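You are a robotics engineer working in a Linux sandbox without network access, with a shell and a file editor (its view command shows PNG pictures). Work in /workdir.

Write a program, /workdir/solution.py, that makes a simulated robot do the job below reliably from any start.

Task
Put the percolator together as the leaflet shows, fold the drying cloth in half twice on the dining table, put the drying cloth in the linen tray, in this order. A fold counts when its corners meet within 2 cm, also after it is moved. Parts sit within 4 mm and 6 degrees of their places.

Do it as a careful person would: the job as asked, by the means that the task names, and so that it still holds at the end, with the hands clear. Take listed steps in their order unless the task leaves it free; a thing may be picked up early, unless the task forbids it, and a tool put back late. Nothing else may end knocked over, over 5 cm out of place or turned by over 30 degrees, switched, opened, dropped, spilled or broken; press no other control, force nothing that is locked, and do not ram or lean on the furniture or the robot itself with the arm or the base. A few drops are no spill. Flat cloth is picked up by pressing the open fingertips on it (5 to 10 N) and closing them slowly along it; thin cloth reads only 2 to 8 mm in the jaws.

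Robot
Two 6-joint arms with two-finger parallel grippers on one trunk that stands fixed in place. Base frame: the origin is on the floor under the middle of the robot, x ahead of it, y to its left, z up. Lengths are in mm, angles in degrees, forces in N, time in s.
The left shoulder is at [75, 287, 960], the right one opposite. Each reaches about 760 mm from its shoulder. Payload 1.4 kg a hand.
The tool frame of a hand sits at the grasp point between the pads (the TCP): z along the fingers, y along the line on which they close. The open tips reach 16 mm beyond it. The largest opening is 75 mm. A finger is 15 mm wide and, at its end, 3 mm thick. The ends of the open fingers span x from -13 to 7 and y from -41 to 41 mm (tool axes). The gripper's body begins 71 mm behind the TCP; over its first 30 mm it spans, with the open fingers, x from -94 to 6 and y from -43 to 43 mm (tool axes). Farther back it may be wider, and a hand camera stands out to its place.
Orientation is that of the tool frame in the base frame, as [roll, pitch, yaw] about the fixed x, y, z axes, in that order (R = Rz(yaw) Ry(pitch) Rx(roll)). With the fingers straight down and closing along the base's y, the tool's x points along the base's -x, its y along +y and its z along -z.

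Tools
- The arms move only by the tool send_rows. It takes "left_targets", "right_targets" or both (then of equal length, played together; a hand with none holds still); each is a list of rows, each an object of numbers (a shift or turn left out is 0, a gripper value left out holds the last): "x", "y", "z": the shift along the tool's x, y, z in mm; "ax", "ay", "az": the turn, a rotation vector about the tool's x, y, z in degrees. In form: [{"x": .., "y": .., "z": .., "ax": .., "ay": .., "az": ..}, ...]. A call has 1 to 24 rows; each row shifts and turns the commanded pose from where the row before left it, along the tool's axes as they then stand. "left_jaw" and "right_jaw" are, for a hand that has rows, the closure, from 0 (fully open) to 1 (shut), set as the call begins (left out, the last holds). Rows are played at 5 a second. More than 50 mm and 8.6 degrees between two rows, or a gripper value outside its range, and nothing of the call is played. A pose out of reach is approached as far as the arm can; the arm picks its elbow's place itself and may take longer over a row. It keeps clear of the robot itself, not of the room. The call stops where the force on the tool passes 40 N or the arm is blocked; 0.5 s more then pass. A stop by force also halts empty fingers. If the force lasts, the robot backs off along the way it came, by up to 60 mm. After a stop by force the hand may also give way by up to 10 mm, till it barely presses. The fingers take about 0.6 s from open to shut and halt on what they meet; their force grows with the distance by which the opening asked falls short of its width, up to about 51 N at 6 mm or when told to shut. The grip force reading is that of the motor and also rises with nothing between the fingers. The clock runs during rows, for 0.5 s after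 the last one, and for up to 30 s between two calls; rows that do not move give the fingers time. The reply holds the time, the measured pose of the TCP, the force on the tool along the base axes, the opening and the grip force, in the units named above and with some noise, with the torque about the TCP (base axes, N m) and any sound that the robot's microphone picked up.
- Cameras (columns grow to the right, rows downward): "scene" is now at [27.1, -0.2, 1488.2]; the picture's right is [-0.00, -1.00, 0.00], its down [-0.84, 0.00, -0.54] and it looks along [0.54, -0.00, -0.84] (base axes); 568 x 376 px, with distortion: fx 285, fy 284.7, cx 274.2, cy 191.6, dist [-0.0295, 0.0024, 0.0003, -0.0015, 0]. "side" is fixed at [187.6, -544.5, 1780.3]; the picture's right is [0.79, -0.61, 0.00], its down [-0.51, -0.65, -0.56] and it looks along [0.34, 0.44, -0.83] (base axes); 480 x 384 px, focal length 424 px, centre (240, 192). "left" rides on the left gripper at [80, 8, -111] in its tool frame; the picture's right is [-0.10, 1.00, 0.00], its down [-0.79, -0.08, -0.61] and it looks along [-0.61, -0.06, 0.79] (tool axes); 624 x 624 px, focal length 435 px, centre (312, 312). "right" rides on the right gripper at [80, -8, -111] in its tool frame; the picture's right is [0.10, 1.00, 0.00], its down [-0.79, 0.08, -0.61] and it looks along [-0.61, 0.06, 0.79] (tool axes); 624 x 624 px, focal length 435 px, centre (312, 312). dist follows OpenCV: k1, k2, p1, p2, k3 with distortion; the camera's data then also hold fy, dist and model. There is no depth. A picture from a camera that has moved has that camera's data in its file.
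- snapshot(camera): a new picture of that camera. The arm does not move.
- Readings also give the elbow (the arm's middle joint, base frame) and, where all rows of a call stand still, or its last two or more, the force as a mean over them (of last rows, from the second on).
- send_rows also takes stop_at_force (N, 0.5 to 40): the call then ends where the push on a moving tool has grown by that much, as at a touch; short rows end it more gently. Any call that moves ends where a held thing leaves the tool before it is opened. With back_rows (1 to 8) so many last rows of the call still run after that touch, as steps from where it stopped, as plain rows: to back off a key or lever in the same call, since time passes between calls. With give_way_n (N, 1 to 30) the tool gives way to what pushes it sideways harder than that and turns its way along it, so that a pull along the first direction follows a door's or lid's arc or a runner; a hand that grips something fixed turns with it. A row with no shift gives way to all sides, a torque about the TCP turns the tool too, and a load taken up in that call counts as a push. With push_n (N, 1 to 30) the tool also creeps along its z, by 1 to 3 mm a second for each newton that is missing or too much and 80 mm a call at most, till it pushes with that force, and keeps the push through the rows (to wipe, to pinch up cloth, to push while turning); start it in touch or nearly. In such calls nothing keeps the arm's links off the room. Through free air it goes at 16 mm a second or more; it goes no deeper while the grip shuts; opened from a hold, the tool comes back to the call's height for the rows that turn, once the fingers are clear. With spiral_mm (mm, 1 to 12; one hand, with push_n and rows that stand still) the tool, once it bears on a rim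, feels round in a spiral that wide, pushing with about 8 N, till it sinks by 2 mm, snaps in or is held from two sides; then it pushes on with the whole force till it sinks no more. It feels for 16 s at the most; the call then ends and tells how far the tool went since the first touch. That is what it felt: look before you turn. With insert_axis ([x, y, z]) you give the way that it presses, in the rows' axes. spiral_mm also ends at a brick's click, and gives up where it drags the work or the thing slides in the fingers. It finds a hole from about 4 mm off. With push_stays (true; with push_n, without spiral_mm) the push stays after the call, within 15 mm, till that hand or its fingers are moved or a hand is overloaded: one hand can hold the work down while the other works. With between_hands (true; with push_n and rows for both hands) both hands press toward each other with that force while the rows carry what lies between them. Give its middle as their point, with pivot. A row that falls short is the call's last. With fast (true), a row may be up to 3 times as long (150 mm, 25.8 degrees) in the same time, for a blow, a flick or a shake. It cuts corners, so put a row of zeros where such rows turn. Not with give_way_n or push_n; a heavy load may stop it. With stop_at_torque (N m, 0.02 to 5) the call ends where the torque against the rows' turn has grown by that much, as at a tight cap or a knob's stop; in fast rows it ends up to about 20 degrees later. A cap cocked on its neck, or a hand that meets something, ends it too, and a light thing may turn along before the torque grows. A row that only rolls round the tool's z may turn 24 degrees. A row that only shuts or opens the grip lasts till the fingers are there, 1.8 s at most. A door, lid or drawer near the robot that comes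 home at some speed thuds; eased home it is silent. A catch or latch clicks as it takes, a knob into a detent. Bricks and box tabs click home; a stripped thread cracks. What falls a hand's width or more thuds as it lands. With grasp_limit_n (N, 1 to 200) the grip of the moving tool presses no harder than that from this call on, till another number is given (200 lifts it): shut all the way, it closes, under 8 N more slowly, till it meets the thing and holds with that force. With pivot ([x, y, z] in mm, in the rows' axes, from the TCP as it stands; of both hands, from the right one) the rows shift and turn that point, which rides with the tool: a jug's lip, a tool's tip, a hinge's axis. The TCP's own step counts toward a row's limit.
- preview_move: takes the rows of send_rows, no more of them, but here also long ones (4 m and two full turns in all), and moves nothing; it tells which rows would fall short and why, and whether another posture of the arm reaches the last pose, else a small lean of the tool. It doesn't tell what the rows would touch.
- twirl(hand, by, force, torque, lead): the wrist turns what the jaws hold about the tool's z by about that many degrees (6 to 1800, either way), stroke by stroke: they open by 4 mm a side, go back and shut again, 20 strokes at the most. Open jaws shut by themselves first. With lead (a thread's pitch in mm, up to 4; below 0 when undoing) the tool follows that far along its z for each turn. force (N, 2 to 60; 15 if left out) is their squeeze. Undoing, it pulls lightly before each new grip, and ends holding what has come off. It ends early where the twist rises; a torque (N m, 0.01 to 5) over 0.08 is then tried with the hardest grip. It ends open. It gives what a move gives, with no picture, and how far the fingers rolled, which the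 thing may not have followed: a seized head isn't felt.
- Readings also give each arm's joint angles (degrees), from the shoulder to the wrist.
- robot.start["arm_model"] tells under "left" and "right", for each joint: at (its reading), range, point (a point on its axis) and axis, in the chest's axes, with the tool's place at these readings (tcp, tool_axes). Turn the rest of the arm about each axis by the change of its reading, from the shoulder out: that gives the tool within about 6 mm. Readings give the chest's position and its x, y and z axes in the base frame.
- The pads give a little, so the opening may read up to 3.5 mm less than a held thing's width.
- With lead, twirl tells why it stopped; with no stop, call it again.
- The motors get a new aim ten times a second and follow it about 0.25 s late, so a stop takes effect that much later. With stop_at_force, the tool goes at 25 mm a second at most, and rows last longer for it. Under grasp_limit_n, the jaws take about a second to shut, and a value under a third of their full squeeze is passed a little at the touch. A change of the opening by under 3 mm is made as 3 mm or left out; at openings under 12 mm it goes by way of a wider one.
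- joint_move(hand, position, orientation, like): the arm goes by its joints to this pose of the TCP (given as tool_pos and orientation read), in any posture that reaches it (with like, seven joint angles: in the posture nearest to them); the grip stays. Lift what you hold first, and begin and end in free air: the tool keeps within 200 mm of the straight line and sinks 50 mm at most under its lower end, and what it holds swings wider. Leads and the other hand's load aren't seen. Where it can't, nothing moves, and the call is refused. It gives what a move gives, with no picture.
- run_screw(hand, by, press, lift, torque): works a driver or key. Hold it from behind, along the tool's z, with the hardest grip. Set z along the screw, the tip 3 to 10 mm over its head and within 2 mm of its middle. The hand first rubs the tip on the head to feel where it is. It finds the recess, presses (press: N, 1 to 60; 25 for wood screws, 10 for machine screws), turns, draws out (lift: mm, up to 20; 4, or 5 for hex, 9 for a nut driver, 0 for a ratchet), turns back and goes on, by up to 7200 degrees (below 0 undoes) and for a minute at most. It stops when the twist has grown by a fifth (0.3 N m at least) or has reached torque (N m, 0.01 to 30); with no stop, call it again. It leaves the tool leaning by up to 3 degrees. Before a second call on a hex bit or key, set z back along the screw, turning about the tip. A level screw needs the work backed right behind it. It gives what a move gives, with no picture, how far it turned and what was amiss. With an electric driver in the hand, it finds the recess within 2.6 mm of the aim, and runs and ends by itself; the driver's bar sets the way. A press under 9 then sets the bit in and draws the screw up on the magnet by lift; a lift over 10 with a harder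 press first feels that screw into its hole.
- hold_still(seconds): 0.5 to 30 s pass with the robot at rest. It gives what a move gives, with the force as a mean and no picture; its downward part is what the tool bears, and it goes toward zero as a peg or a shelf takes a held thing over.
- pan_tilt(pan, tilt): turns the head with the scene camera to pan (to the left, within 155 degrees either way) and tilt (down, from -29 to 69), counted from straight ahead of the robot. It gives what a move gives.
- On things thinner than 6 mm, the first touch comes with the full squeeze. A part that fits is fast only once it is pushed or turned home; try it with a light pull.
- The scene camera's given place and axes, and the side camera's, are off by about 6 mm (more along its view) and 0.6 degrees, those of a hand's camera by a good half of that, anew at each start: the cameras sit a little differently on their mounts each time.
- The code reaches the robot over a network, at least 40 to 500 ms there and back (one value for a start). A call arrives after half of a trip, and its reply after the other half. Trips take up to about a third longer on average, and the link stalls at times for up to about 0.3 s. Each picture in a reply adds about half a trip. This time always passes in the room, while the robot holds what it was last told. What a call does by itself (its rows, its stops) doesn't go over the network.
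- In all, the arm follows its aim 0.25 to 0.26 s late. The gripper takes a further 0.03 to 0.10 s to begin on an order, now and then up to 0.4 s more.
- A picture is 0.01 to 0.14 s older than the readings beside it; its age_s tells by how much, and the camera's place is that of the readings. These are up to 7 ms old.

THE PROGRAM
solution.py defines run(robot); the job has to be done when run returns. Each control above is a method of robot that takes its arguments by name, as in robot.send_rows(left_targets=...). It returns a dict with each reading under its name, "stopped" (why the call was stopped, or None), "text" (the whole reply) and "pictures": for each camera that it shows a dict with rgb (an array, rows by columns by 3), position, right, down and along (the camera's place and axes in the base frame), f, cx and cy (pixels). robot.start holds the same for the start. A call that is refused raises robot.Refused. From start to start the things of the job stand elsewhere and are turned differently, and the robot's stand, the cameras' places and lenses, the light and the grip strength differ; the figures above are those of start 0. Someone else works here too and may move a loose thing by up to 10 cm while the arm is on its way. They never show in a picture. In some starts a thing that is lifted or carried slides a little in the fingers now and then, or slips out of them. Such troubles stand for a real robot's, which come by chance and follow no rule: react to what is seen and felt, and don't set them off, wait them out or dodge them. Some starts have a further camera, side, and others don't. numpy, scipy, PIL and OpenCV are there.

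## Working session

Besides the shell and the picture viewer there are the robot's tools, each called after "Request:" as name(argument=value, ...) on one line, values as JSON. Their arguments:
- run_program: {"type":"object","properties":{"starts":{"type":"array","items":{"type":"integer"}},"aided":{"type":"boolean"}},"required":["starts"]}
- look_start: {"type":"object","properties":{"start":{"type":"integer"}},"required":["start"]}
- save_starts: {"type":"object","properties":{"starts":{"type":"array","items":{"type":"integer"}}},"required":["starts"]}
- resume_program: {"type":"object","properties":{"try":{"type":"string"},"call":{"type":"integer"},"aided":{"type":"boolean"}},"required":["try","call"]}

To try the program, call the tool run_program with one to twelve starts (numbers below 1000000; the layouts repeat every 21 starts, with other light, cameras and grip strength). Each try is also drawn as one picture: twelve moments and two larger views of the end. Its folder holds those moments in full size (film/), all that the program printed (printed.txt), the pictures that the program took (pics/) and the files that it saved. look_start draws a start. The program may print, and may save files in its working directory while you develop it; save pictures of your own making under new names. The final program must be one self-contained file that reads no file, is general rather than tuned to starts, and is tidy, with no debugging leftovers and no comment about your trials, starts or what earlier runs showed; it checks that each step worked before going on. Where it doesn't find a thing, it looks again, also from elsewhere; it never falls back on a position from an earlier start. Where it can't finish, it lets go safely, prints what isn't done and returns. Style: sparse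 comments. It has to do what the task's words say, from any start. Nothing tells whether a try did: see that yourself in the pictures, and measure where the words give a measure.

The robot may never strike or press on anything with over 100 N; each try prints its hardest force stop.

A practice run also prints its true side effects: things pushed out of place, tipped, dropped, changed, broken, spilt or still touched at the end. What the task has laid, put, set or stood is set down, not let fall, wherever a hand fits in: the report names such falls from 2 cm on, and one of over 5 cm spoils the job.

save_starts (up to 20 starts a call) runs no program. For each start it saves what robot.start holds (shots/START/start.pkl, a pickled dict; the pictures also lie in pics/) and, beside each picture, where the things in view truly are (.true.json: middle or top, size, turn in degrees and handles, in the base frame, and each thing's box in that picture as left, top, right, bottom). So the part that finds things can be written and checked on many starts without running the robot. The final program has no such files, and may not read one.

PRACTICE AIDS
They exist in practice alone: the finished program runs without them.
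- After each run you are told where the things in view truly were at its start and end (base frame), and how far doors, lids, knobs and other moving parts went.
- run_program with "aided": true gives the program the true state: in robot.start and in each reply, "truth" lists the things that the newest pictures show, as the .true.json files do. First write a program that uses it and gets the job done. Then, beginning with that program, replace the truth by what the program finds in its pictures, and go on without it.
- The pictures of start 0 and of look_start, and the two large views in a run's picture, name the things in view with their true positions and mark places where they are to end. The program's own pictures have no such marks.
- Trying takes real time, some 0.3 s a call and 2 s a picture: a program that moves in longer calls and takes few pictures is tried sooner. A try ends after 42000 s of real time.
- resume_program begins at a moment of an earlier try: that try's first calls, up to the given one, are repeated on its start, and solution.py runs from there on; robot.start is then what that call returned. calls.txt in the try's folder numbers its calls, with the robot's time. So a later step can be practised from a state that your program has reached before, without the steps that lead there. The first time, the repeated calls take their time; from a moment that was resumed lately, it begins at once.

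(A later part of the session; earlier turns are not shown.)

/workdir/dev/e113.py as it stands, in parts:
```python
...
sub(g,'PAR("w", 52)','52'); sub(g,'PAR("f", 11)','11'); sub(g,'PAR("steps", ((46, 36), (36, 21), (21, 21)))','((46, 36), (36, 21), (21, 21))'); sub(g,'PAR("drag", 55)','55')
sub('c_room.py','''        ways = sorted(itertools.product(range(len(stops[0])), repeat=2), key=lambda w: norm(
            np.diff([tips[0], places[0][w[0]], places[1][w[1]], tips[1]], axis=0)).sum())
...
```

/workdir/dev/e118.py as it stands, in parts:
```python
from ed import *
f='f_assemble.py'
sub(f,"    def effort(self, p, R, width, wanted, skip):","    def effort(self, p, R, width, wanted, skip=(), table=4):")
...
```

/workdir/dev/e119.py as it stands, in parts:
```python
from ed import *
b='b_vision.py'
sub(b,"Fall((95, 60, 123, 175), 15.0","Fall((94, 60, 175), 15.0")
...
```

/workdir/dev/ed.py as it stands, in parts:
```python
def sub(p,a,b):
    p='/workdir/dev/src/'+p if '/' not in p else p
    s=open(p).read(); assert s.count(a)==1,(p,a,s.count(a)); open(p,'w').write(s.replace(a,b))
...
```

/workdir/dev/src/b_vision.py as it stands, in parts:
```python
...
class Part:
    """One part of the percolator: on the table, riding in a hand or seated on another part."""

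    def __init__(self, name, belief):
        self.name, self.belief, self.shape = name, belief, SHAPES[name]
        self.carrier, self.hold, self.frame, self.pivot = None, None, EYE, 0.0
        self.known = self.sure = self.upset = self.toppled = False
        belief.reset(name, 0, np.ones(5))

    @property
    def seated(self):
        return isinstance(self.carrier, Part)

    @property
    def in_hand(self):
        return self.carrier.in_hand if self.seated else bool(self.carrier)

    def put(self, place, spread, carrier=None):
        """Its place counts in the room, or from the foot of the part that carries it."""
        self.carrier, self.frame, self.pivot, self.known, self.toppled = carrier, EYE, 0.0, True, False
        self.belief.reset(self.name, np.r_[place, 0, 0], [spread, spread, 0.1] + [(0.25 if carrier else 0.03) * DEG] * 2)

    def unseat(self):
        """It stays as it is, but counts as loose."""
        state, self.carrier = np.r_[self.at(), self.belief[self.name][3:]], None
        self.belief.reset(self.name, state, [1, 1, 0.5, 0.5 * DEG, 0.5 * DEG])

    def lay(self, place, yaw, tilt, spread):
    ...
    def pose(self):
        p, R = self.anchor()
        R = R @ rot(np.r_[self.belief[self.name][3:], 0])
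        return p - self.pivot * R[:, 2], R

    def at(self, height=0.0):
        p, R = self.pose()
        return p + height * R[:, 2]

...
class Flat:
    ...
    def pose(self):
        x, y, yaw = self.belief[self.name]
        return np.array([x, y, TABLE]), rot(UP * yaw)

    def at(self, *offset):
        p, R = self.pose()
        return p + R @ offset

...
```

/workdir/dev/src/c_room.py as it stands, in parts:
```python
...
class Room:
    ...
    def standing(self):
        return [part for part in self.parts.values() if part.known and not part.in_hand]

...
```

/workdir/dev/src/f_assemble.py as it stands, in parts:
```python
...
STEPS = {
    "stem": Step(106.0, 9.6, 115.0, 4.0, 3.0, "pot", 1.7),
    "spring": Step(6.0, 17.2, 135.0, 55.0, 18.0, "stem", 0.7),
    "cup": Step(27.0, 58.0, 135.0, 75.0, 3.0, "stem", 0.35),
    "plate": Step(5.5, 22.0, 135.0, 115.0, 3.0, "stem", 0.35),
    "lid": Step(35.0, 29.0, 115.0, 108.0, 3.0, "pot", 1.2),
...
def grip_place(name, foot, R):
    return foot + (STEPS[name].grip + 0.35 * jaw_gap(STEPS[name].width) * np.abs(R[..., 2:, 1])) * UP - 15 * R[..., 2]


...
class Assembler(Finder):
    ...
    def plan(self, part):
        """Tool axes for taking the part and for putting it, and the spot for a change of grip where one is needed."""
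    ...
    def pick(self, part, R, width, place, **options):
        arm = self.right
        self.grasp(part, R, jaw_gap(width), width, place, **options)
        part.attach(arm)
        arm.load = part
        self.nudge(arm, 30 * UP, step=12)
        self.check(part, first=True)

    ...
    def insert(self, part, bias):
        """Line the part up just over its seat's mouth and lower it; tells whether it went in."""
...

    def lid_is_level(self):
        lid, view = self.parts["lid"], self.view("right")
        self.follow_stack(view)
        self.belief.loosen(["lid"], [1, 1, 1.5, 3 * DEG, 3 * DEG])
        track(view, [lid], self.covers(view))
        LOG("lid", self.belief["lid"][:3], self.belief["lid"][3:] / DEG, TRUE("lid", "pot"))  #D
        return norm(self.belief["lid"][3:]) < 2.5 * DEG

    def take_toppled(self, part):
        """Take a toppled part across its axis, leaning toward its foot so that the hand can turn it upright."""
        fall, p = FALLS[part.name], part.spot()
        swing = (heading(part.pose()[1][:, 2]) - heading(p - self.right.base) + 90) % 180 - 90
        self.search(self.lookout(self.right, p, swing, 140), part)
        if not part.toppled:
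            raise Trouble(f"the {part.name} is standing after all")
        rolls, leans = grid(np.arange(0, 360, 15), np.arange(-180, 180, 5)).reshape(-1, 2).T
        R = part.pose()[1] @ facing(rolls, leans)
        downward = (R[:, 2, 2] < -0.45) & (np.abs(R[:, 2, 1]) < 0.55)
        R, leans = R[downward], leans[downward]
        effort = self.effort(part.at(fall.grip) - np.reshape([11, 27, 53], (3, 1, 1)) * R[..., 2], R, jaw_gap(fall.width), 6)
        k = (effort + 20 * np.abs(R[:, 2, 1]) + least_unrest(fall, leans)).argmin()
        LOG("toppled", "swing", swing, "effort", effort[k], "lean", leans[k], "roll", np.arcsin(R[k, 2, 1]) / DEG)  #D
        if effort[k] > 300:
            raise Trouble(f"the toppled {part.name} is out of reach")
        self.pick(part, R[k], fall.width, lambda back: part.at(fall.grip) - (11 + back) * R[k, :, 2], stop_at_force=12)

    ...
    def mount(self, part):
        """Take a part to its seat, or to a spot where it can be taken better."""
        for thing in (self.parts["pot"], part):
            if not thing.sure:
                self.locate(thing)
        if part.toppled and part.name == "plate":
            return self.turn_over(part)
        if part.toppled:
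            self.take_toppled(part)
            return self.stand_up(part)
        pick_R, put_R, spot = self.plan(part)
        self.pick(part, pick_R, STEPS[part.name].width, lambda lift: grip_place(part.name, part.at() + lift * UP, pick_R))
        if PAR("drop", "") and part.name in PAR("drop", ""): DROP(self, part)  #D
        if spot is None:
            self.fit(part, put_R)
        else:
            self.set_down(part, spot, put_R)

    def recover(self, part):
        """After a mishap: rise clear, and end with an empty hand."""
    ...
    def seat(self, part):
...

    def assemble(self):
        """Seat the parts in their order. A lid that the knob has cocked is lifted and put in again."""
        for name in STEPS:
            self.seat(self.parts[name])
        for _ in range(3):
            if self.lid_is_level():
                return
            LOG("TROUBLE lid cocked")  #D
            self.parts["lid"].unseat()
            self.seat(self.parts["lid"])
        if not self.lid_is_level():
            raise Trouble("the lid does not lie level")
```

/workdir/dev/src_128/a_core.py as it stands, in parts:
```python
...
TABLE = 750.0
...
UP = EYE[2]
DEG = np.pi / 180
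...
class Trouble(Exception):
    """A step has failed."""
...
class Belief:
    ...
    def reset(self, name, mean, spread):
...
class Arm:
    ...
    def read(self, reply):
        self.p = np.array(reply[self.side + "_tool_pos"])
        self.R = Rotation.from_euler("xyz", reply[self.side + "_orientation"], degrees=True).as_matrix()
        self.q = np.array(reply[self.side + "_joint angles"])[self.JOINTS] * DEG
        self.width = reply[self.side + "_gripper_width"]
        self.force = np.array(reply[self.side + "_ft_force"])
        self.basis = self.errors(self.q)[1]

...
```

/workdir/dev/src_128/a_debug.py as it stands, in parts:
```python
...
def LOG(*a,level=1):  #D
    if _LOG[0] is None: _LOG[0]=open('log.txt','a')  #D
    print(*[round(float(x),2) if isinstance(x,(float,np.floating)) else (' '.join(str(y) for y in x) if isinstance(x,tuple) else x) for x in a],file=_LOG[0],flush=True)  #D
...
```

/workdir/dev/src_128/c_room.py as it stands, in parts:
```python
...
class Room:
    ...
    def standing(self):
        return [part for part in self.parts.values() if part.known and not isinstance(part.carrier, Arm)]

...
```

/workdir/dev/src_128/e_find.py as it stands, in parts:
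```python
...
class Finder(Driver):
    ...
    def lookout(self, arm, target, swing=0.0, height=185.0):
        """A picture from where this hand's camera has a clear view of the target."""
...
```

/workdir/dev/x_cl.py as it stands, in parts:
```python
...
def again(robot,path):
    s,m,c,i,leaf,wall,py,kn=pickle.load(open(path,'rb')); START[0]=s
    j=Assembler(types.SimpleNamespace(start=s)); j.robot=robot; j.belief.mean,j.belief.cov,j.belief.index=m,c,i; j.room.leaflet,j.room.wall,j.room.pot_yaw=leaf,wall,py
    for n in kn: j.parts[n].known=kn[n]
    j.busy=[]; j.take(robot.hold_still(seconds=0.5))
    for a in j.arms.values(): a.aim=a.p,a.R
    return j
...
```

```bash
cd /workdir && cat runs/130_start173/log.txt | cut -c1-200 | grep -v '^   t'
```

```text
FROM /workdir/runs/125_start173/k316_assembled.pkl
PAR 173 {}
SEATED stem [-0. -0.  4.] 
SEATED spring [-0.02 -0.02 55.  ] 
SEATED cup [-0.03 -0.03 75.  ] 
SEATED plate [ -0.04  -0.04 115.  ] 
SEATED lid [  2.93   0.12 108.07] 
SEATED knob [  2.55   0.9  145.39] 
lid [  3.56  -0.66 111.53] [-0.65 -4.88] [3.0, 0.0, 106.0] tilt 5
TROUBLE lid cocked
KEEP lid call 317
plan 10.0 0.0 0.0
route 0 0 0.5 [13.49 15.8 ]
  v320 right pot:0.86 lid:0.95
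  v322 right pot:0.85 lid:0.96
  v324 right pot:0.84 lid:0.96
miss [-0.03 -0.22 -0.13]
width 28.6 21.1
SLID [-1.82  0.    0.    0.    0.  ] [ -4.31  -0.05 -26.05  -0.03  -0.02]
  v329 right pot:0.84 knob:0.42 lid:0.95
   off [ 3.63 -0.08] 113.02 tilt [-5.66 -0.18] F -0.1 hand [ -4.31  -0.05 -26.05] [-1.44 -1.22]
route 1 0 0.5 [-1.   11.69]
SLID [ -4.31  -0.05 -26.05  -0.03  -0.02] [  0.43   0.98 -40.27  -0.02  -0.02]
  v331 right pot:0.85 knob:0.27 lid:0.91
   off [ 3.32 -0.16] 113.34 tilt [-5.78 -0.24] F -0.4 hand [  0.43   0.98 -40.27] [-1.04 -1.35]
try 0 0
SLID [  0.43   0.98 -40.27  -0.02  -0.02] [ -2.66   0.06 -49.74  -0.03  -0.11]
  v333 right pot:0.85 knob:0.40 lid:0.87
   off [ 3.68 -0.01] 112.89 tilt [-5.78 -0.33] F 0.9 hand [ -2.66   0.06 -49.74] [-1.74 -6.53]
SHORT right hand out of reach, approached as far as the arm can: row 2 (row 2: joint 4 at its end (1 is at the shoulder); short by 7.0 mm and 3.0 degrees)
  v335 right pot:0.87 knob:0.32 lid:0.84
   off [ 3.12 -0.13] 113.72 tilt [-5.95 -0.59] F -1.3 hand [ -2.51  -1.33 -50.88] [-2.04 -8.39]
SHORT right hand out of reach, approached as far as the arm can: row 1 (row 1: joint 4 at its end (1 is at the shoulder); short by 7.0 mm and 3.0 degrees)
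  v337 right pot:0.86 knob:0.32 lid:0.85
   off [ 3.13 -0.13] 113.82 tilt [-5.99 -0.61] F -0.9 hand [ -2.52  -1.31 -50.9 ] [-2.05 -8.39]
SHORT right hand out of reach, approached as far as the arm can: row 1 (row 1: joint 4 at its end (1 is at the shoulder); short by 7.0 mm and 3.0 degrees)
  v339 right pot:0.88 knob:0.21 lid:0.86
   off [ 3.22 -0.14] 113.63 tilt [-6.06 -0.64] F -0.3 hand [ -1.65  -1.24 -49.16] [-2.06 -8.69]
SHORT right hand out of reach, approached as far as the arm can: row 1 (row 1: joint 4 at its end (1 is at the shoulder); short by 7.0 mm and 3.0 degrees)
  v341 right pot:0.86 knob:0.18 lid:0.86
   off [ 3.15 -0.12] 113.76 tilt [-6.08 -0.64] F -0.3 hand [ -1.67  -1.22 -49.16] [-2.07 -8.68]
SHORT right hand out of reach, approached as far as the arm can: row 1 (row 1: joint 4 at its end (1 is at the shoulder); short by 7.0 mm and 3.0 degrees)
SLID [ -2.66   0.06 -49.74  -0.03  -0.11] [  0.17  -1.21 -50.58  -0.04  -0.16]
  v343 right pot:0.83 knob:0.38 lid:0.85
   off [3.52 0.02] 112.99 tilt [-6.  -0.6] F -1.2 hand [  0.17  -1.21 -50.58] [-2.1  -8.97]
  v345 right pot:0.80 knob:0.33 lid:0.83
   off [4.33 0.31] 111.5 tilt [-5.72 -0.5 ] F 0.1 hand [  0.25  -1.17 -46.32] [-2.14 -8.64]
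  v347 right pot:0.85 knob:0.38 lid:0.86
   off [3.64 0.05] 112.95 tilt [-5.95 -0.6 ] F -0.5 hand [  0.46  -1.41 -49.26] [-2.09 -9.  ]
try 0 0
SHORT right hand out of reach, approached as far as the arm can: row 1 (row 1: joint 4 at its end (1 is at the shoulder); short by 9.0 mm and 3.0 degrees)
  v349 right pot:0.84 knob:0.35 lid:0.85
   off [3.63 0.03] 113.0 tilt [-5.95 -0.6 ] F 0.2 hand [  0.43  -1.41 -49.26] [-2.09 -8.98]
SHORT right hand out of reach, approached as far as the arm can: row 1 (row 1: joint 4 at its end (1 is at the shoulder); short by 7.0 mm and 3.0 degrees)
  v351 right pot:0.85 knob:0.26 lid:0.86
   off [3.73 0.07] 112.8 tilt [-5.94 -0.58] F 0.0 hand [  0.4   -1.43 -49.45] [-2.12 -8.92]
SHORT right hand out of reach, approached as far as the arm can: row 1 (row 1: joint 4 at its end (1 is at the shoulder); short by 7.0 mm and 3.0 degrees)
  v353 right pot:0.83 knob:0.37 lid:0.86
   off [3.73 0.07] 112.86 tilt [-5.94 -0.58] F 0.7 hand [  0.39  -1.43 -49.42] [-2.13 -8.92]
SHORT right hand out of reach, approached as far as the arm can: row 1 (row 1: joint 4 at its end (1 is at the shoulder); short by 7.0 mm and 3.0 degrees)
  v355 right pot:0.83 knob:0.18 lid:0.86
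   off [3.51 0.01] 112.93 tilt [-6.06 -0.69] F -0.5 hand [  1.64  -1.53 -47.3 ] [-2.06 -9.4 ]
SHORT right hand out of reach, approached as far as the arm can: row 1 (row 1: joint 4 at its end (1 is at the shoulder); short by 8.0 mm and 3.0 degrees)
  v357 right pot:0.83 knob:0.29 lid:0.85
   off [ 3.27 -0.08] 113.6 tilt [-6.08 -0.66] F 0.4 hand [  1.67  -2.69 -48.29] [-2.34 -9.46]
SHORT right hand out of reach, approached as far as the arm can: row 1 (row 1: joint 4 at its end (1 is at the shoulder); short by 7.0 mm and 3.0 degrees)
  v359 right pot:0.84 knob:0.25 lid:0.81
   off [ 3.34 -0.05] 113.59 tilt [-6.4  -0.71] F 0.7 hand [  2.09  -2.62 -47.62] [-2.39 -9.86]
SLID [  0.17  -1.21 -50.58  -0.04  -0.16] [  2.61  -2.53 -42.18  -0.04  -0.17]
  v361 right pot:0.82 knob:0.17 lid:0.86
   off [ 3.53 -0.03] 113.38 tilt [-6.01 -0.63] F -0.6 hand [  2.61  -2.53 -42.18] [-2.38 -9.61]
  v363 right pot:0.82 knob:0.21 lid:0.84
   off [ 3.09 -0.16] 114.52 tilt [-6.24 -0.77] F 0.0 hand [  2.46  -2.75 -45.25] [-2.29 -9.84]
try 1 0
SHORT right hand out of reach, approached as far as the arm can: row 1 (row 1: joint 4 at its end (1 is at the shoulder); short by 8.0 mm and 3.0 degrees)
  v365 right pot:0.82 knob:0.19 lid:0.80
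   off [ 3.04 -0.14] 114.64 tilt [-6.21 -0.81] F -0.5 hand [  2.4   -2.76 -45.17] [-2.25 -9.82]
SHORT right hand out of reach, approached as far as the arm can: row 1 (row 1: joint 4 at its end (1 is at the shoulder); short by 8.0 mm and 3.0 degrees)
SLID [  2.61  -2.53 -42.18  -0.04  -0.17] [  3.44  -2.69 -46.58  -0.04  -0.17]
  v367 right pot:0.82 knob:0.23 lid:0.85
   off [ 3.54 -0.04] 113.32 tilt [-6.   -0.64] F -0.3 hand [  3.44  -2.69 -46.58] [-2.37 -9.62]
SHORT right hand out of reach, approached as far as the arm can: row 1 (row 1: joint 4 at its end (1 is at the shoulder); short by 8.0 mm and 3.0 degrees)
  v369 right pot:0.82 knob:0.20 lid:0.85
   off [ 3.55 -0.03] 113.29 tilt [-5.98 -0.64] F -0.8 hand [  3.43  -2.69 -46.62] [-2.38 -9.6 ]
SHORT right hand out of reach, approached as far as the arm can: row 1 (row 1: joint 4 at its end (1 is at the shoulder); short by 8.0 mm and 3.0 degrees)
  v371 right pot:0.84 knob:0.16 lid:0.87
   off [3.64 0.02] 113.12 tilt [-6.03 -0.65] F -1.2 hand [  3.86  -2.67 -45.4 ] [-2.37 -9.74]
SHORT right hand out of reach, approached as far as the arm can: row 1 (row 1: joint 4 at its end (1 is at the shoulder); short by 8.0 mm and 3.0 degrees)
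  v373 right pot:0.84 knob:0.21 lid:0.87
   off [3.61 0.  ] 113.13 tilt [-6.03 -0.65] F -0.1 hand [  3.85  -2.69 -45.35] [-2.38 -9.74]
SHORT right hand out of reach, approached as far as the arm can: row 1 (row 1: joint 4 at its end (1 is at the shoulder); short by 7.0 mm and 3.0 degrees)
  v375 right pot:0.82 knob:0.25 lid:0.85
   off [ 3.21 -0.14] 113.79 tilt [-6.14 -0.78] F -0.4 hand [  4.64  -2.86 -45.39] [ -2.29 -10.29]
SLID [  3.44  -2.69 -46.58  -0.04  -0.17] [  5.02  -2.68 -40.38  -0.04  -0.18]
  v377 right pot:0.76 knob:0.42 lid:0.88
   off [3.7  0.05] 113.06 tilt [-6.05 -0.64] F -0.9 hand [  5.02  -2.68 -40.38] [ -2.4  -10.27]
  v379 right pot:0.79 knob:0.17 lid:0.88
   off [ 3.22 -0.15] 114.22 tilt [-6.2  -0.79] F -0.6 hand [  5.14  -2.9  -42.37] [ -2.3  -10.53]
try -1 0
SHORT right hand out of reach, approached as far as the arm can: row 1 (row 1: joint 4 at its end (1 is at the shoulder); short by 8.0 mm and 3.0 degrees)
  v381 right pot:0.78 knob:0.18 lid:0.87
   off [ 3.06 -0.16] 114.49 tilt [-6.19 -0.82] F 0.1 hand [  5.17  -2.95 -42.56] [ -2.27 -10.55]
SHORT right hand out of reach, approached as far as the arm can: row 1 (row 1: joint 4 at its end (1 is at the shoulder); short by 6.0 mm and 3.0 degrees)
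  v383 right pot:0.77 knob:0.42 lid:0.88
   off [ 3.04 -0.17] 114.58 tilt [-6.22 -0.86] F -0.1 hand [  5.59  -2.98 -41.73] [ -2.25 -10.64]
SHORT right hand out of reach, approached as far as the arm can: row 1 (row 1: joint 4 at its end (1 is at the shoulder); short by 7.0 mm and 3.0 degrees)
SLID [  5.02  -2.68 -40.38  -0.04  -0.18] [  6.77  -4.02 -42.3   -0.05  -0.18]
  v385 right pot:0.79 knob:0.39 lid:0.87
   off [ 3.4  -0.05] 113.67 tilt [-6.04 -0.67] F -1.0 hand [  6.77  -4.02 -42.3 ] [ -2.66 -10.51]
SHORT right hand out of reach, approached as far as the arm can: row 1 (row 1: joint 4 at its end (1 is at the shoulder); short by 7.0 mm and 3.0 degrees)
  v387 right pot:0.81 knob:0.42 lid:0.86
   off [ 3.43 -0.05] 113.61 tilt [-6.02 -0.67] F -1.4 hand [  6.81  -4.04 -42.33] [ -2.65 -10.49]
SHORT right hand out of reach, approached as far as the arm can: row 1 (row 1: joint 4 at its end (1 is at the shoulder); short by 7.0 mm and 3.0 degrees)
  v389 right pot:0.76 knob:0.41 lid:0.89
   off [ 3.45 -0.09] 113.56 tilt [-6.06 -0.74] F 0.7 hand [  7.71  -4.17 -41.  ] [ -2.61 -10.83]
SHORT right hand out of reach, approached as far as the arm can: row 1 (row 1: joint 4 at its end (1 is at the shoulder); short by 7.0 mm and 3.0 degrees)
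  v391 right pot:0.74 knob:0.49 lid:0.88
   off [ 3.32 -0.11] 113.88 tilt [-6.18 -0.81] F 0.0 hand [  8.04  -4.28 -40.76] [ -2.56 -11.05]
SLID [  6.77  -4.02 -42.3   -0.05  -0.18] [  9.44  -4.18 -35.16  -0.05  -0.19]
  v393 right pot:0.75 knob:0.49 lid:0.85
   off [ 3.48 -0.04] 113.79 tilt [-6.1  -0.71] F -0.5 hand [  9.44  -4.18 -35.16] [ -2.64 -11.15]
  v395 right pot:0.79 knob:0.49 lid:0.84
   off [ 3.07 -0.18] 114.46 tilt [-6.16 -0.76] F -1.3 hand [  9.79  -4.38 -36.92] [ -2.59 -11.36]
try 0 1
SHORT right hand out of reach, approached as far as the arm can: row 1 (row 1: joint 4 at its end (1 is at the shoulder); short by 8.0 mm and 3.0 degrees)
SLID [  9.44  -4.18 -35.16  -0.05  -0.19] [ 10.42  -4.48 -41.21  -0.05  -0.2 ]
  v397 right pot:0.77 knob:0.47 lid:0.88
   off [ 3.51 -0.03] 113.6 tilt [-6.1 -0.7] F -0.6 hand [ 10.42  -4.48 -41.21] [ -2.65 -11.22]
SHORT right hand out of reach, approached as far as the arm can: row 1 (row 1: joint 4 at its end (1 is at the shoulder); short by 7.0 mm and 3.0 degrees)
  v399 right pot:0.76 knob:0.49 lid:0.87
   off [ 3.58 -0.01] 113.53 tilt [-6.1  -0.74] F -0.9 hand [ 10.5   -4.53 -41.31] [ -2.62 -11.23]
SHORT right hand out of reach, approached as far as the arm can: row 1 (row 1: joint 4 at its end (1 is at the shoulder); short by 7.0 mm and 3.0 degrees)
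  v401 right pot:0.77 knob:0.50 lid:0.88
   off [ 3.38 -0.05] 113.71 tilt [-6.02 -0.7 ] F -0.5 hand [ 10.88  -5.59 -40.4 ] [ -2.65 -11.27]
SHORT right hand out of reach, approached as far as the arm can: row 1 (row 1: joint 4 at its end (1 is at the shoulder); short by 8.0 mm and 3.0 degrees)
  v403 right pot:0.76 knob:0.56 lid:0.84
   off [ 3.5  -0.01] 113.45 tilt [-6.01 -0.74] F 0.8 hand [ 11.6   -5.59 -38.7 ] [ -2.6  -11.45]
SHORT right hand out of reach, approached as far as the arm can: row 1 (row 1: joint 4 at its end (1 is at the shoulder); short by 7.0 mm and 3.0 degrees)
  v405 right pot:0.78 knob:0.54 lid:0.75
   off [3.5  0.03] 113.57 tilt [-6.41 -0.55] F 1.2 hand [ 11.71  -6.54 -38.8 ] [ -3.17 -11.88]
SHORT right hand out of reach, approached as far as the arm can: row 1 (row 1: joint 4 at its end (1 is at the shoulder); short by 7.0 mm and 3.0 degrees)
  v407 right pot:0.78 knob:0.54 lid:0.75
   off [3.54 0.04] 113.48 tilt [-6.59 -0.37] F -0.3 hand [ 11.64  -6.37 -38.95] [ -3.38 -12.02]
SLID [ 10.42  -4.48 -41.21  -0.05  -0.2 ] [ 12.06  -6.81 -34.45  -0.05  -0.2 ]
  v409 right pot:0.78 knob:0.53 lid:0.87
   off [3.6  0.03] 113.26 tilt [-6.07 -0.68] F -0.5 hand [ 12.06  -6.81 -34.45] [ -2.94 -11.73]
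  v411 right pot:0.74 knob:0.53 lid:0.84
   off [ 2.83 -0.2 ] 115.13 tilt [-6.36 -0.98] F -1.1 hand [ 12.99  -7.1  -35.68] [ -2.73 -12.34]
try 0 -1
SHORT right hand out of reach, approached as far as the arm can: row 1 (row 1: joint 4 at its end (1 is at the shoulder); short by 9.0 mm and 3.0 degrees)
  v413 right pot:0.75 knob:0.50 lid:0.76
   off [ 2.81 -0.14] 115.37 tilt [-6.43 -1.11] F -0.4 hand [ 12.81  -7.29 -35.6 ] [ -2.61 -12.42]
SHORT right hand out of reach, approached as far as the arm can: row 1 (row 1: joint 4 at its end (1 is at the shoulder); short by 7.0 mm and 3.0 degrees)
SLID [ 12.06  -6.81 -34.45  -0.05  -0.2 ] [ 14.15  -7.52 -39.04  -0.05  -0.21]
  v415 right pot:0.76 knob:0.54 lid:0.87
   off [ 3.42 -0.07] 113.54 tilt [-6.05 -0.73] F -0.1 hand [ 14.15  -7.52 -39.04] [ -2.9  -12.01]
SHORT right hand out of reach, approached as far as the arm can: row 1 (row 1: joint 4 at its end (1 is at the shoulder); short by 8.0 mm and 3.0 degrees)
  v417 right pot:0.82 knob:0.50 lid:0.86
   off [3.49 0.  ] 113.54 tilt [-6.14 -0.8 ] F 0.9 hand [ 15.03  -7.5  -37.57] [ -2.83 -12.3 ]
SHORT right hand out of reach, approached as far as the arm can: row 1 (row 1: joint 4 at its end (1 is at the shoulder); short by 8.0 mm and 3.0 degrees)
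  v419 right pot:0.77 knob:0.46 lid:0.66
   off [4.13 0.2 ] 112.58 tilt [-8.41 -1.2 ] F -0.1 hand [ 14.64  -7.41 -37.78] [ -2.95 -14.76]
SHORT right hand out of reach, approached as far as the arm can: row 1 (row 1: joint 4 at its end (1 is at the shoulder); short by 8.0 mm and 4.0 degrees)
SLID [ 14.15  -7.52 -39.04  -0.05  -0.21] [ 16.36  -7.57 -37.38  -0.05  -0.22]
  v421 right pot:0.80 knob:0.47 lid:0.84
   off [ 3.44 -0.05] 113.83 tilt [-6.1  -0.73] F -1.0 hand [ 16.36  -7.57 -37.38] [ -2.91 -12.45]
SHORT right hand out of reach, approached as far as the arm can: row 1 (row 1: joint 4 at its end (1 is at the shoulder); short by 8.0 mm and 3.0 degrees)
  v423 right pot:0.78 knob:0.46 lid:0.86
   off [ 3.62 -0.  ] 113.47 tilt [-6.   -0.68] F 0.2 hand [ 16.27  -7.58 -37.55] [ -2.95 -12.25]
SLID [ 16.36  -7.57 -37.38  -0.05  -0.22] [ 17.27  -7.87 -30.55  -0.05  -0.22]
  v425 right pot:0.82 knob:0.29 lid:0.79
   off [3.72 0.06] 113.1 tilt [-6.07 -0.6 ] F -0.1 hand [ 17.27  -7.87 -30.55] [ -3.02 -12.68]
  v427 right pot:0.78 knob:0.45 lid:0.80
   off [ 3.32 -0.08] 113.99 tilt [-6.08 -0.72] F -0.3 hand [ 16.36  -8.2  -34.6 ] [ -2.9 -12.5]
try 2 0
SHORT right hand out of reach, approached as far as the arm can: row 1 (row 1: joint 4 at its end (1 is at the shoulder); short by 8.0 mm and 3.0 degrees)
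  v429 right pot:0.80 knob:0.51 lid:0.80
   off [ 3.33 -0.07] 113.96 tilt [-6.08 -0.72] F -0.3 hand [ 16.38  -8.21 -34.65] [ -2.89 -12.51]
SHORT right hand out of reach, approached as far as the arm can: row 1 (row 1: joint 4 at its end (1 is at the shoulder); short by 8.0 mm and 3.0 degrees)
  v431 right pot:0.81 knob:0.50 lid:0.82
   off [ 3.36 -0.06] 113.94 tilt [-6.08 -0.7 ] F -0.7 hand [ 16.38  -8.21 -34.69] [ -2.9 -12.5]
SHORT right hand out of reach, approached as far as the arm can: row 1 (row 1: joint 4 at its end (1 is at the shoulder); short by 8.0 mm and 3.0 degrees)
  v433 right pot:0.79 knob:0.48 lid:0.83
   off [ 3.32 -0.08] 114.04 tilt [-6.08 -0.72] F -0.5 hand [ 16.35  -8.24 -34.69] [ -2.89 -12.5 ]
SHORT right hand out of reach, approached as far as the arm can: row 1 (row 1: joint 4 at its end (1 is at the shoulder); short by 8.0 mm and 3.0 degrees)
< truncated lines 186-218 >
....73
   off [3.33 0.09] 114.33 tilt [-6.67 -1.17] F -0.7 hand [ 21.83  -9.76 -30.23] [ -2.89 -14.57]
SLID [ 21.02  -9.55 -32.47  -0.06  -0.24] [ 22.    -8.99 -24.97  -0.06  -0.24]
  v457 right pot:0.86 knob:0.17 lid:0.76
   off [3.6  0.05] 113.4 tilt [-6.33 -0.26] F 0.2 hand [ 22.    -8.99 -24.97] [ -3.72 -14.01]
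  v459 right pot:0.83 knob:0.16 lid:0.76
   off [ 2.94 -0.19] 114.8 tilt [-6.45 -0.45] F 0.1 hand [ 22.2   -9.29 -26.86] [ -3.56 -14.32]
try 1 1
SHORT right hand out of reach, approached as far as the arm can: row 1 (row 1: joint 4 at its end (1 is at the shoulder); short by 8.0 mm and 3.0 degrees)
SLID [ 22.    -8.99 -24.97  -0.06  -0.24] [ 22.39  -9.8  -29.14  -0.05  -0.25]
  v461 right pot:0.83 knob:0.15 lid:0.77
   off [ 2.98 -0.11] 114.7 tilt [-6.37 -0.95] F -0.9 hand [ 22.39  -9.8  -29.14] [ -3.06 -14.33]
SHORT right hand out of reach, approached as far as the arm can: row 1 (row 1: joint 4 at its end (1 is at the shoulder); short by 8.0 mm and 3.0 degrees)
  v463 right pot:0.83 knob:0.17 lid:0.77
   off [ 3.07 -0.06] 114.58 tilt [-6.34 -0.94] F -0.8 hand [ 22.49  -9.82 -29.26] [ -3.05 -14.3 ]
SHORT right hand out of reach, approached as far as the arm can: row 1 (row 1: joint 4 at its end (1 is at the shoulder); short by 8.0 mm and 3.0 degrees)
  v465 right pot:0.84 knob:0.17 lid:0.78
   off [ 3.11 -0.05] 114.61 tilt [-6.33 -0.96] F -0.9 hand [ 22.5   -9.85 -29.25] [ -3.04 -14.28]
SHORT right hand out of reach, approached as far as the arm can: row 1 (row 1: joint 4 at its end (1 is at the shoulder); short by 8.0 mm and 3.0 degrees)
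  v467 right pot:0.82 knob:0.17 lid:0.78
   off [ 3.09 -0.05] 114.61 tilt [-6.37 -0.99] F -1.1 hand [ 22.44  -9.9  -29.26] [ -3.01 -14.34]
SHORT right hand out of reach, approached as far as the arm can: row 1 (row 1: joint 4 at its end (1 is at the shoulder); short by 8.0 mm and 3.0 degrees)
  v469 right pot:0.85 knob:0.17 lid:0.77
   off [ 3.12 -0.06] 114.55 tilt [-6.41 -0.95] F -0.5 hand [ 22.45  -9.89 -29.34] [ -3.06 -14.36]
SHORT right hand out of reach, approached as far as the arm can: row 1 (row 1: joint 4 at its end (1 is at the shoulder); short by 8.0 mm and 3.0 degrees)
  v471 right pot:0.86 knob:0.17 lid:0.77
   off [ 3.1  -0.03] 114.65 tilt [-6.41 -1.04] F -0.4 hand [ 22.37  -9.97 -29.24] [ -2.95 -14.38]
SLID [ 22.39  -9.8  -29.14  -0.05  -0.25] [ 22.97  -9.38 -23.1   -0.06  -0.25]
  v473 right pot:0.84 knob:0.32 lid:0.78
   off [3.58 0.05] 113.54 tilt [-6.34 -0.55] F -0.5 hand [ 22.97  -9.38 -23.1 ] [ -3.44 -14.35]
  v475 right pot:0.82 knob:0.19 lid:0.76
   off [ 2.97 -0.13] 114.82 tilt [-6.35 -0.78] F 0.7 hand [ 22.62  -9.73 -25.64] [ -3.21 -14.43]
try -1 -1
SHORT right hand out of reach, approached as far as the arm can: row 1 (row 1: joint 4 at its end (1 is at the shoulder); short by 7.0 mm and 3.0 degrees)
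SLID [ 22.97  -9.38 -23.1   -0.06  -0.25] [ 19.17  -7.93 -30.13  -0.1   -0.32]
  v477 right pot:0.81 knob:0.22 lid:0.66
   off [ 2.26 -0.3 ] 113.11 tilt [-10.48   0.75] F -1.1 hand [ 19.17  -7.93 -30.13] [ -5.62 -18.54]
SHORT right hand out of reach, approached as far as the arm can: row 1 (row 1: joint 4 at its end (1 is at the shoulder); short by 9.0 mm and 5.0 degrees)
  v479 right pot:0.77 knob:0.07 lid:0.66
   off [ 2.26 -0.31] 113.04 tilt [-11.17   1.64] F -0.3 hand [ 18.76  -7.11 -30.44] [ -6.65 -19.01]
SHORT right hand out of reach, approached as far as the arm can: row 1 (row 1: joint 4 at its end (1 is at the shoulder); short by 11.0 mm and 5.0 degrees)
  v481 right pot:0.79 knob:0.07 lid:0.62
   off [ 2.78 -0.25] 112.13 tilt [-11.99   2.4 ] F -0.2 hand [ 19.21  -7.32 -28.84] [ -7.9  -19.86]
SHORT right hand out of reach, approached as far as the arm can: row 1 (row 1: joint 4 at its end (1 is at the shoulder); short by 10.0 mm and 6.0 degrees)
  v483 right pot:0.77 knob:0.21 lid:0.60
   off [ 2.98 -0.28] 112.26 tilt [-11.93   2.18] F 0.2 hand [ 19.31  -7.49 -28.77] [ -7.71 -19.8 ]
SHORT right hand out of reach, approached as far as the arm can: row 1 (row 1: joint 4 at its end (1 is at the shoulder); short by 11.0 mm and 6.0 degrees)
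  v485 right pot:0.79 knob:0.11 lid:0.63
   off [ 2.82 -0.26] 112.07 tilt [-13.06   2.93] F -0.3 hand [ 19.66  -7.35 -28.76] [ -9.06 -21.17]
SHORT right hand out of reach, approached as far as the arm can: row 1 (row 1: joint 4 at its end (1 is at the shoulder); short by 11.0 mm and 6.0 degrees)
  v487 right pot:0.81 knob:0.10 lid:0.60
   off [ 2.92 -0.33] 112.16 tilt [-12.94   2.78] F 0.8 hand [ 19.71  -7.44 -28.7 ] [ -8.92 -21.09]
SLID [ 19.17  -7.93 -30.13  -0.1   -0.32] [ 19.22  -7.82 -24.09  -0.14  -0.36]
  v489 right pot:0.80 knob:0.17 lid:0.66
   off [ 2.54 -0.34] 113.16 tilt [-12.33   2.14] F 0.0 hand [ 19.22  -7.82 -24.09] [ -8.11 -20.66]
  v491 right pot:0.82 knob:0.23 lid:0.61
   off [ 1.75 -0.33] 114.9 tilt [-13.03   1.37] F -0.8 hand [ 19.06  -7.53 -25.52] [ -7.45 -21.72]
try 1 -1
SHORT right hand out of reach, approached as far as the arm can: row 1 (row 1: joint 4 at its end (1 is at the shoulder); short by 9.0 mm and 5.0 degrees)
  v493 right pot:0.83 knob:0.16 lid:0.61
   off [ 1.73 -0.36] 114.94 tilt [-13.06   1.26] F -0.7 hand [ 18.98  -7.58 -25.5 ] [ -7.34 -21.78]
  v495 right pot:0.80 knob:0.17 lid:0.66
   off [ 3.03 -0.26] 112.43 tilt [-11.75   1.73] F 0.8 hand [ 19.31  -7.2  -23.28] [ -7.59 -19.99]
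  v497 right pot:0.79 knob:0.13 lid:0.62
   off [ 1.89 -0.24] 115.0 tilt [-12.89   1.17] F -0.9 hand [ 18.17  -7.49 -27.08] [ -7.22 -21.4 ]
try -1 1
SHORT right hand out of reach, approached as far as the arm can: row 1 (row 1: joint 4 at its end (1 is at the shoulder); short by 11.0 mm and 7.0 degrees)
  v499 right pot:0.79 knob:0.17 lid:0.61
   off [ 1.81 -0.25] 115.11 tilt [-12.79   0.95] F -0.3 hand [ 18.16  -7.63 -26.96] [ -6.99 -21.34]
SHORT right hand out of reach, approached as far as the arm can: row 1 (row 1: joint 4 at its end (1 is at the shoulder); short by 11.0 mm and 6.0 degrees)
  v501 right pot:0.79 knob:0.13 lid:0.63
   off [ 2.07 -0.19] 114.57 tilt [-13.39   1.16] F 0.0 hand [ 18.5   -7.33 -26.52] [ -7.34 -22.01]
SHORT right hand out of reach, approached as far as the arm can: row 1 (row 1: joint 4 at its end (1 is at the shoulder); short by 11.0 mm and 7.0 degrees)
  v503 right pot:0.82 knob:0.12 lid:0.67
   off [ 1.88 -0.39] 114.38 tilt [-12.81   1.5 ] F 0.6 hand [ 19.6   -7.16 -24.83] [ -7.56 -21.53]
SHORT right hand out of reach, approached as far as the arm can: row 1 (row 1: joint 4 at its end (1 is at the shoulder); short by 11.0 mm and 6.0 degrees)
  v505 right pot:0.81 knob:0.12 lid:0.64
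   off [ 2.21 -0.32] 114.46 tilt [-13.8    1.51] F 0.0 hand [ 19.18  -7.49 -25.24] [ -8.1  -22.52]
SHORT right hand out of reach, approached as far as the arm can: row 1 (row 1: joint 4 at its end (1 is at the shoulder); short by 10.0 mm and 7.0 degrees)
  v507 right pot:0.82 knob:0.12 lid:0.63
   off [ 2.5  -0.28] 113.85 tilt [-14.17   1.72] F 0.3 hand [ 19.67  -7.15 -24.23] [ -8.41 -22.98]
SHORT right hand out of reach, approached as far as the arm can: row 1 (row 1: joint 4 at its end (1 is at the shoulder); short by 11.0 mm and 7.0 degrees)
  v509 right pot:0.82 knob:0.15 lid:0.69
   off [ 2.64 -0.08] 113.8 tilt [-15.     0.92] F -0.7 hand [ 19.85  -6.68 -23.68] [ -8.02 -24.24]
SLID [ 19.22  -7.82 -24.09  -0.14  -0.36] [ 20.58  -6.37 -21.42  -0.14  -0.39]
  v511 right pot:0.79 knob:0.22 lid:0.74
   off [ 2.85 -0.23] 112.68 tilt [-13.21   1.55] F 0.3 hand [ 20.58  -6.37 -21.42] [ -8.3 -22.1]
SLID [ 20.58  -6.37 -21.42  -0.14  -0.39] [ 22.71  -6.66 -23.7   -0.14  -0.38]
  v513 right pot:0.76 knob:0.21 lid:0.73
   off [ 2.24 -0.37] 113.6 tilt [-12.36   1.71] F -0.1 hand [ 22.71  -6.66 -23.7 ] [ -8.26 -21.52]
try 3 0
SHORT right hand out of reach, approached as far as the arm can: row 1 (row 1: joint 4 at its end (1 is at the shoulder); short by 11.0 mm and 4.0 degrees)
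  v515 right pot:0.82 knob:0.17 lid:0.76
   off [ 2.35 -0.35] 113.45 tilt [-12.47   1.88] F -0.8 hand [ 22.77  -6.5  -24.03] [ -8.46 -21.59]
SHORT right hand out of reach, approached as far as the arm can: row 1 (row 1: joint 4 at its end (1 is at the shoulder); short by 8.0 mm and 4.0 degrees)
  v517 right pot:0.82 knob:0.16 lid:0.76
   off [ 2.35 -0.34] 113.44 tilt [-12.47   1.9 ] F -0.3 hand [ 22.76  -6.49 -24.05] [ -8.47 -21.58]
SHORT right hand out of reach, approached as far as the arm can: row 1 (row 1: joint 4 at its end (1 is at the shoulder); short by 8.0 mm and 4.0 degrees)
  v519 right pot:0.82 knob:0.27 lid:0.76
   off [ 2.26 -0.38] 113.55 tilt [-12.48   2.06] F 0.1 hand [ 22.76  -7.   -23.93] [ -8.99 -21.56]
SHORT right hand out of reach, approached as far as the arm can: row 1 (row 1: joint 4 at its end (1 is at the shoulder); short by 8.0 mm and 4.0 degrees)
  v521 right pot:0.83 knob:0.25 lid:0.76
   off [ 2.25 -0.4 ] 113.59 tilt [-12.45   2.07] F 1.3 hand [ 22.78  -6.97 -23.91] [ -9.   -21.53]
SHORT right hand out of reach, approached as far as the arm can: row 1 (row 1: joint 4 at its end (1 is at the shoulder); short by 9.0 mm and 4.0 degrees)
  v523 right pot:0.84 knob:0.19 lid:0.70
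   off [ 2.66 -0.37] 113.19 tilt [-13.37   1.96] F 0.2 hand [ 23.02  -6.82 -23.5 ] [ -9.1  -22.61]
SHORT right hand out of reach, approached as far as the arm can: row 1 (row 1: joint 4 at its end (1 is at the shoulder); short by 9.0 mm and 4.0 degrees)
  v525 right pot:0.83 knob:0.22 lid:0.69
   off [ 2.53 -0.3 ] 113.25 tilt [-13.4    1.95] F -0.8 hand [ 23.02  -6.82 -23.5 ] [ -9.07 -22.63]
  v527 right pot:0.74 knob:0.19 lid:0.60
   off [ 4.99 -0.81] 109.2 tilt [-15.99   1.74] F -0.5 hand [ 22.78  -6.92 -23.83] [ -9.44 -25.2 ]
SLID [ 22.71  -6.66 -23.7   -0.14  -0.38] [ 26.16  -5.57 -13.16  -0.16  -0.4 ]
  v529 right pot:0.86 knob:0.16 lid:0.68
   off [ 2.32 -0.49] 113.46 tilt [-13.29   1.88] F -0.5 hand [ 26.16  -5.57 -13.16] [ -8.98 -22.74]
SLID [ 26.16  -5.57 -13.16  -0.16  -0.4 ] [25.92 -5.51 -7.05 -0.15 -0.38]
  v531 right pot:0.83 knob:0.13 lid:0.68
   off [ 2.37 -0.43] 113.23 tilt [-12.23   1.72] F -0.5 hand [25.92 -5.51 -7.05] [ -8.57 -21.52]
  v533 right pot:0.86 knob:0.14 lid:0.61
   off [ 1.29 -0.71] 115.29 tilt [-11.93   1.11] F -0.2 hand [26.06 -6.26 -9.13] [ -7.88 -21.48]
try -3 0
SHORT right hand out of reach, approached as far as the arm can: row 1 (row 1: joint 4 at its end (1 is at the shoulder); short by 7.0 mm and 4.0 degrees)
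SLID [25.92 -5.51 -7.05 -0.15 -0.38] [ 26.93  -7.73 -15.44  -0.15  -0.4 ]
  v535 right pot:0.83 knob:0.21 lid:0.72
   off [ 1.87 -0.49] 114.31 tilt [-12.12   1.46] F 0.0 hand [ 26.93  -7.73 -15.44] [ -8.84 -22.8 ]
SHORT right hand out of reach, approached as far as the arm can: row 1 (row 1: joint 4 at its end (1 is at the shoulder); short by 10.0 mm and 6.0 degrees)
  v537 right pot:0.83 knob:0.22 lid:0.74
   off [ 1.92 -0.48] 114.26 tilt [-11.92   1.29] F -0.8 hand [ 27.1   -7.86 -15.44] [ -8.62 -22.64]
SHORT right hand out of reach, approached as far as the arm can: row 1 (row 1: joint 4 at its end (1 is at the shoulder); short by 10.0 mm and 6.0 degrees)
  v539 right pot:0.85 knob:0.16 lid:0.76
   off [ 2.03 -0.4 ] 113.9 tilt [-12.03   1.37] F 1.2 hand [ 27.09  -8.69 -15.39] [ -9.01 -22.76]
SHORT right hand out of reach, approached as far as the arm can: row 1 (row 1: joint 4 at its end (1 is at the shoulder); short by 10.0 mm and 6.0 degrees)
  v541 right pot:0.86 knob:0.14 lid:0.76
   off [ 2.02 -0.39] 113.89 tilt [-12.08   1.37] F -0.7 hand [ 27.08  -8.67 -15.39] [ -9.01 -22.81]
SHORT right hand out of reach, approached as far as the arm can: row 1 (row 1: joint 4 at its end (1 is at the shoulder); short by 10.0 mm and 6.0 degrees)
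  v543 right pot:0.82 knob:0.10 lid:0.75
   off [ 2.35 -0.34] 113.47 tilt [-12.73   1.44] F -0.2 hand [ 27.7   -8.61 -13.86] [ -9.55 -23.99]
SHORT right hand out of reach, approached as far as the arm can: row 1 (row 1: joint 4 at its end (1 is at the shoulder); short by 10.0 mm and 6.0 degrees)
  v545 right pot:0.82 knob:0.09 lid:0.75
   off [ 2.31 -0.34] 113.5 tilt [-12.74   1.55] F 1.1 hand [ 27.68  -8.48 -13.83] [ -9.67 -23.99]
SLID [ 26.93  -7.73 -15.44  -0.15  -0.4 ] [28.05 -6.26 -7.07 -0.18 -0.39]
  v547 right pot:0.84 knob:0.30 lid:0.60
   off [ 0.93 -0.11] 114.52 tilt [-11.11   2.66] F 0.2 hand [28.05 -6.26 -7.07] [-10.45 -22.37]
  v549 right pot:0.81 knob:0.13 lid:0.61
   off [ 1.16 -0.76] 115.68 tilt [-11.75   1.2 ] F -0.7 hand [28.25 -8.19 -8.54] [ -9.13 -23.44]
TROUBLE the lid does not go in
SHORT right hand out of reach, approached as far as the arm can: row 1 (row 1: joint 4 at its end (1 is at the shoulder); short by 7.0 mm and 0.0 degrees)
route 0 0 0.5 [-0.75 20.  ]
    candidate pot [ 426. -220.] 0.82 1.0
found pot right [ 441.27 -217.25  750.  ]
  v552 right pot:1.00
route 0 9 0.5 [20.    4.27]
  v554 right pot:1.00 knob:0.11 lid:0.08
   off [  95.8  -177.19] 24.58 tilt [-19.55  13.23] F -0.6 hand [28.05 -6.26 -7.07] [-10.45 -22.37]
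SHORT right hand out of reach, approached as far as the arm can: row 3 (row 3: joint 4 at its end (1 is at the shoulder); short by 5.0 mm and 5.0 degrees)
  v557 right pot:0.99 knob:0.06 lid:0.06
   off [  82.47 -163.48] -4.05 tilt [-10.35   7.5 ] F -0.2 hand [28.05 -6.26 -7.07] [-10.45 -22.37]
SHORT right hand out of reach, approached as far as the arm can: row 2 (row 2: joint 4 at its end (1 is at the shoulder); short by 7.0 mm and 0.0 degrees)
KEEP lid call 559
plan 10.0 3.14 0.0
route 1 0 0.5 [14.09 17.68]
  v562 right lid:0.06
  v564 right lid:0.06
  v566 right lid:0.07
miss [-0.95  0.18 -1.25]
width 0.0 22.4
TROUBLE the jaws missed the lid
KEEP lid call 573
route 0 0 65.7 [20. 20.]
  v575 right pot:0.96
route 0 0 90.0 [20. 20.]
  v577 right pot:0.73
route 0 0 84.8 [20. 20.]
  v579 right 
route 0 0 90.6 [20. 20.]
leaflet [615. 132. 750.] 2 0.9
tray [418. 466. 750.] 8 0.86 [-1.85 -0.8   0.  ]
tray fit {'tray': 0.7061682} [419.48 465.8    0.13] [425.0, 466.0, 0.0] tilt 0
    candidate lid [ 390. -220.] 0.43 0.31 0 0 0.33 [0. 0. 1.]
  v581 scene 
route 0 0 34.6 [20. 20.]
  v583 right pot:0.69
route 0 0 35.4 [20. 20.]
  v585 right pot:0.47
route 0 0 34.4 [20. 20.]
  v587 right pot:0.09
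route 0 0 34.9 [20. 20.]
  v589 right pot:0.11
route 0 0 45.2 [20. 20.]
  v591 right pot:0.74
route 0 0 33.3 [20. 20.]
  v593 right pot:0.77
route 0 0 31.2 [20. 20.]
  v595 right pot:0.71
route 0 0 33.9 [20. 20.]
  v597 right pot:0.80
TROUBLE the lid was not found
KEEP lid call 599
route 0 0 46.7 [20. 20.]
leaflet [615. 132. 750.] 2 0.9
tray [418. 466. 750.] 8 0.86 [-1.43  0.2   0.  ]
tray fit {'tray': 0.6797816} [419.22 465.59   0.13] [425.0, 466.0, 0.0] tilt 0
    candidate lid [ 390. -228.] 0.32 0.41 0 0 0.76 [0. 0. 1.]
  v601 scene 
route 0 0 41.9 [20. 20.]
  v603 right pot:0.47
route 0 0 34.0 [20. 20.]
  v605 right pot:0.29
route 0 0 36.0 [20. 20.]
  v607 right pot:0.45
route 0 0 45.5 [20. 20.]
  v609 right pot:0.70
route 0 0 33.8 [20. 20.]
  v611 right pot:0.73
route 0 0 31.1 [20. 20.]
  v613 right pot:0.69
TROUBLE the lid was not found
GAVE UP the lid is lost
```

```bash
cd /workdir && python3 - <<'EOF'
import sys; sys.path.insert(0,'dev')
from ed import *
F='f_assemble.py'
sub(F,'''    def lid_is_level(self):
        lid, view = self.parts["lid"], self.view("right")
''','''    def lid_is_level(self, view):
        lid = self.parts["lid"]
''')
sub(F,'''        self.pick(part, pick_R, STEPS[part.name].width, lambda lift: grip_place(part.name, part.at() + lift * UP, pick_R))
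''','''        self.take_upright(part, pick_R)
''')
sub(F,'''    def take_toppled(self, part):''','''    def take_upright(self, part, R):
        self.pick(part, R, STEPS[part.name].width, lambda lift: grip_place(part.name, part.at() + lift * UP, R))

    def take_toppled(self, part):''')
s=open('dev/src/'+F).read()
s=s[:s.index('    def assemble(self):')]+'''    def assemble(self):
        """Seat the parts in their order. Where the knob has cocked the lid, both are put on again."""
        lid, knob = self.parts["lid"], self.parts["knob"]
        for left_over in (2, 1, 0):
            for name in STEPS:
                self.seat(self.parts[name])
            if self.lid_is_level(self.view("right")):
                return
            LOG("TROUBLE lid cocked")  #D
            if not left_over:
                raise Trouble("the lid does not lie level")
            knob.unseat()
            with contextlib.suppress(Trouble):
                self.take_upright(knob, self.plan(knob)[0])
            self.recover(knob)
            if knob.at()[2] < TABLE + 20 and not self.lid_is_level(self.lookout(self.right, lid.at(), 0, 130)):
                lid.unseat()
'''
open('dev/src/'+F,'w').write(s)
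sub('b_vision.py','''    @property
    def in_hand(self):
        return self.carrier.in_hand if self.seated else bool(self.carrier)

''','')
sub('c_room.py','part.known and not part.in_hand]','part.known and not isinstance(part.carrier, Arm)]')
sub('b_vision.py','''        state, self.carrier = np.r_[self.at(), self.belief[self.name][3:]], None
        self.belief.reset(self.name, state, [1, 1, 0.5, 0.5 * DEG, 0.5 * DEG])
''','''        (p, R), self.carrier = self.pose(), None
        self.belief.reset(self.name, np.r_[p, np.cross(UP, R[:, 2])[:2]], [1, 1, 0.5, 0.5 * DEG, 0.5 * DEG])
''')
EOF
./par.sh "{'*':[{}]}"; cd dev && python3 build.py x41.py
```

```text
2307 lines
```

Request:
resume_program(try="125_start173", call=316, aided=true)

```text
start 173: the program ran to its end; ended at 442 s after 23 calls; force stops 0; side effects: none; picture: runs/131_start173/film.png
truly, at the start (base frame, mm): coffee pot middle [438.0, -215.0, 807.0], turned -6.0 degrees; pump stem middle [495.0, -369.0, 815.0], turned -104.0 degrees; copper spring middle [374.0, -349.0, 760.0], turned -15.0 degrees; coffee filter cup middle [296.0, -333.0, 770.0], turned -115.0 degrees; spreader plate middle [278.0, -228.0, 757.0], turned -151.0 degrees; coffee pot lid middle [723.0, -226.0, 773.0], turned -28.0 degrees; amber knob middle [619.0, -134.0, 765.0], turned -70.0 degrees; drying cloth middle [411.0, 92.0, 751.0], its own corners [[243.0, -97.0, 751.0], [523.0, -127.0, 751.0], [571.0, 273.0, 751.0], [291.0, 303.0, 751.0]], 100% lying open; dining table top [521.0, 80.0, 750.0], turned -90.0 degrees; linen tray top [425.0, 466.0, 757.0], turned -83.0 degrees
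truly, at the end (base frame, mm): coffee pot middle [439.0, -215.0, 807.0], turned -6.0 degrees; coffee pot lid middle [441.0, -214.0, 881.0], turned -31.0 degrees; amber knob middle [443.0, -212.0, 914.0], turned -87.0 degrees; drying cloth middle [411.0, 92.0, 751.0], its own corners [[243.0, -97.0, 751.0], [523.0, -127.0, 751.0], [571.0, 273.0, 751.0], [291.0, 303.0, 751.0]], 100% lying open; dining table top [521.0, 80.0, 750.0], turned -90.0 degrees; linen tray top [425.0, 466.0, 757.0], turned -83.0 degrees; linen tray middle [425.0, 466.0, 765.0], turned -83.0 degrees
```

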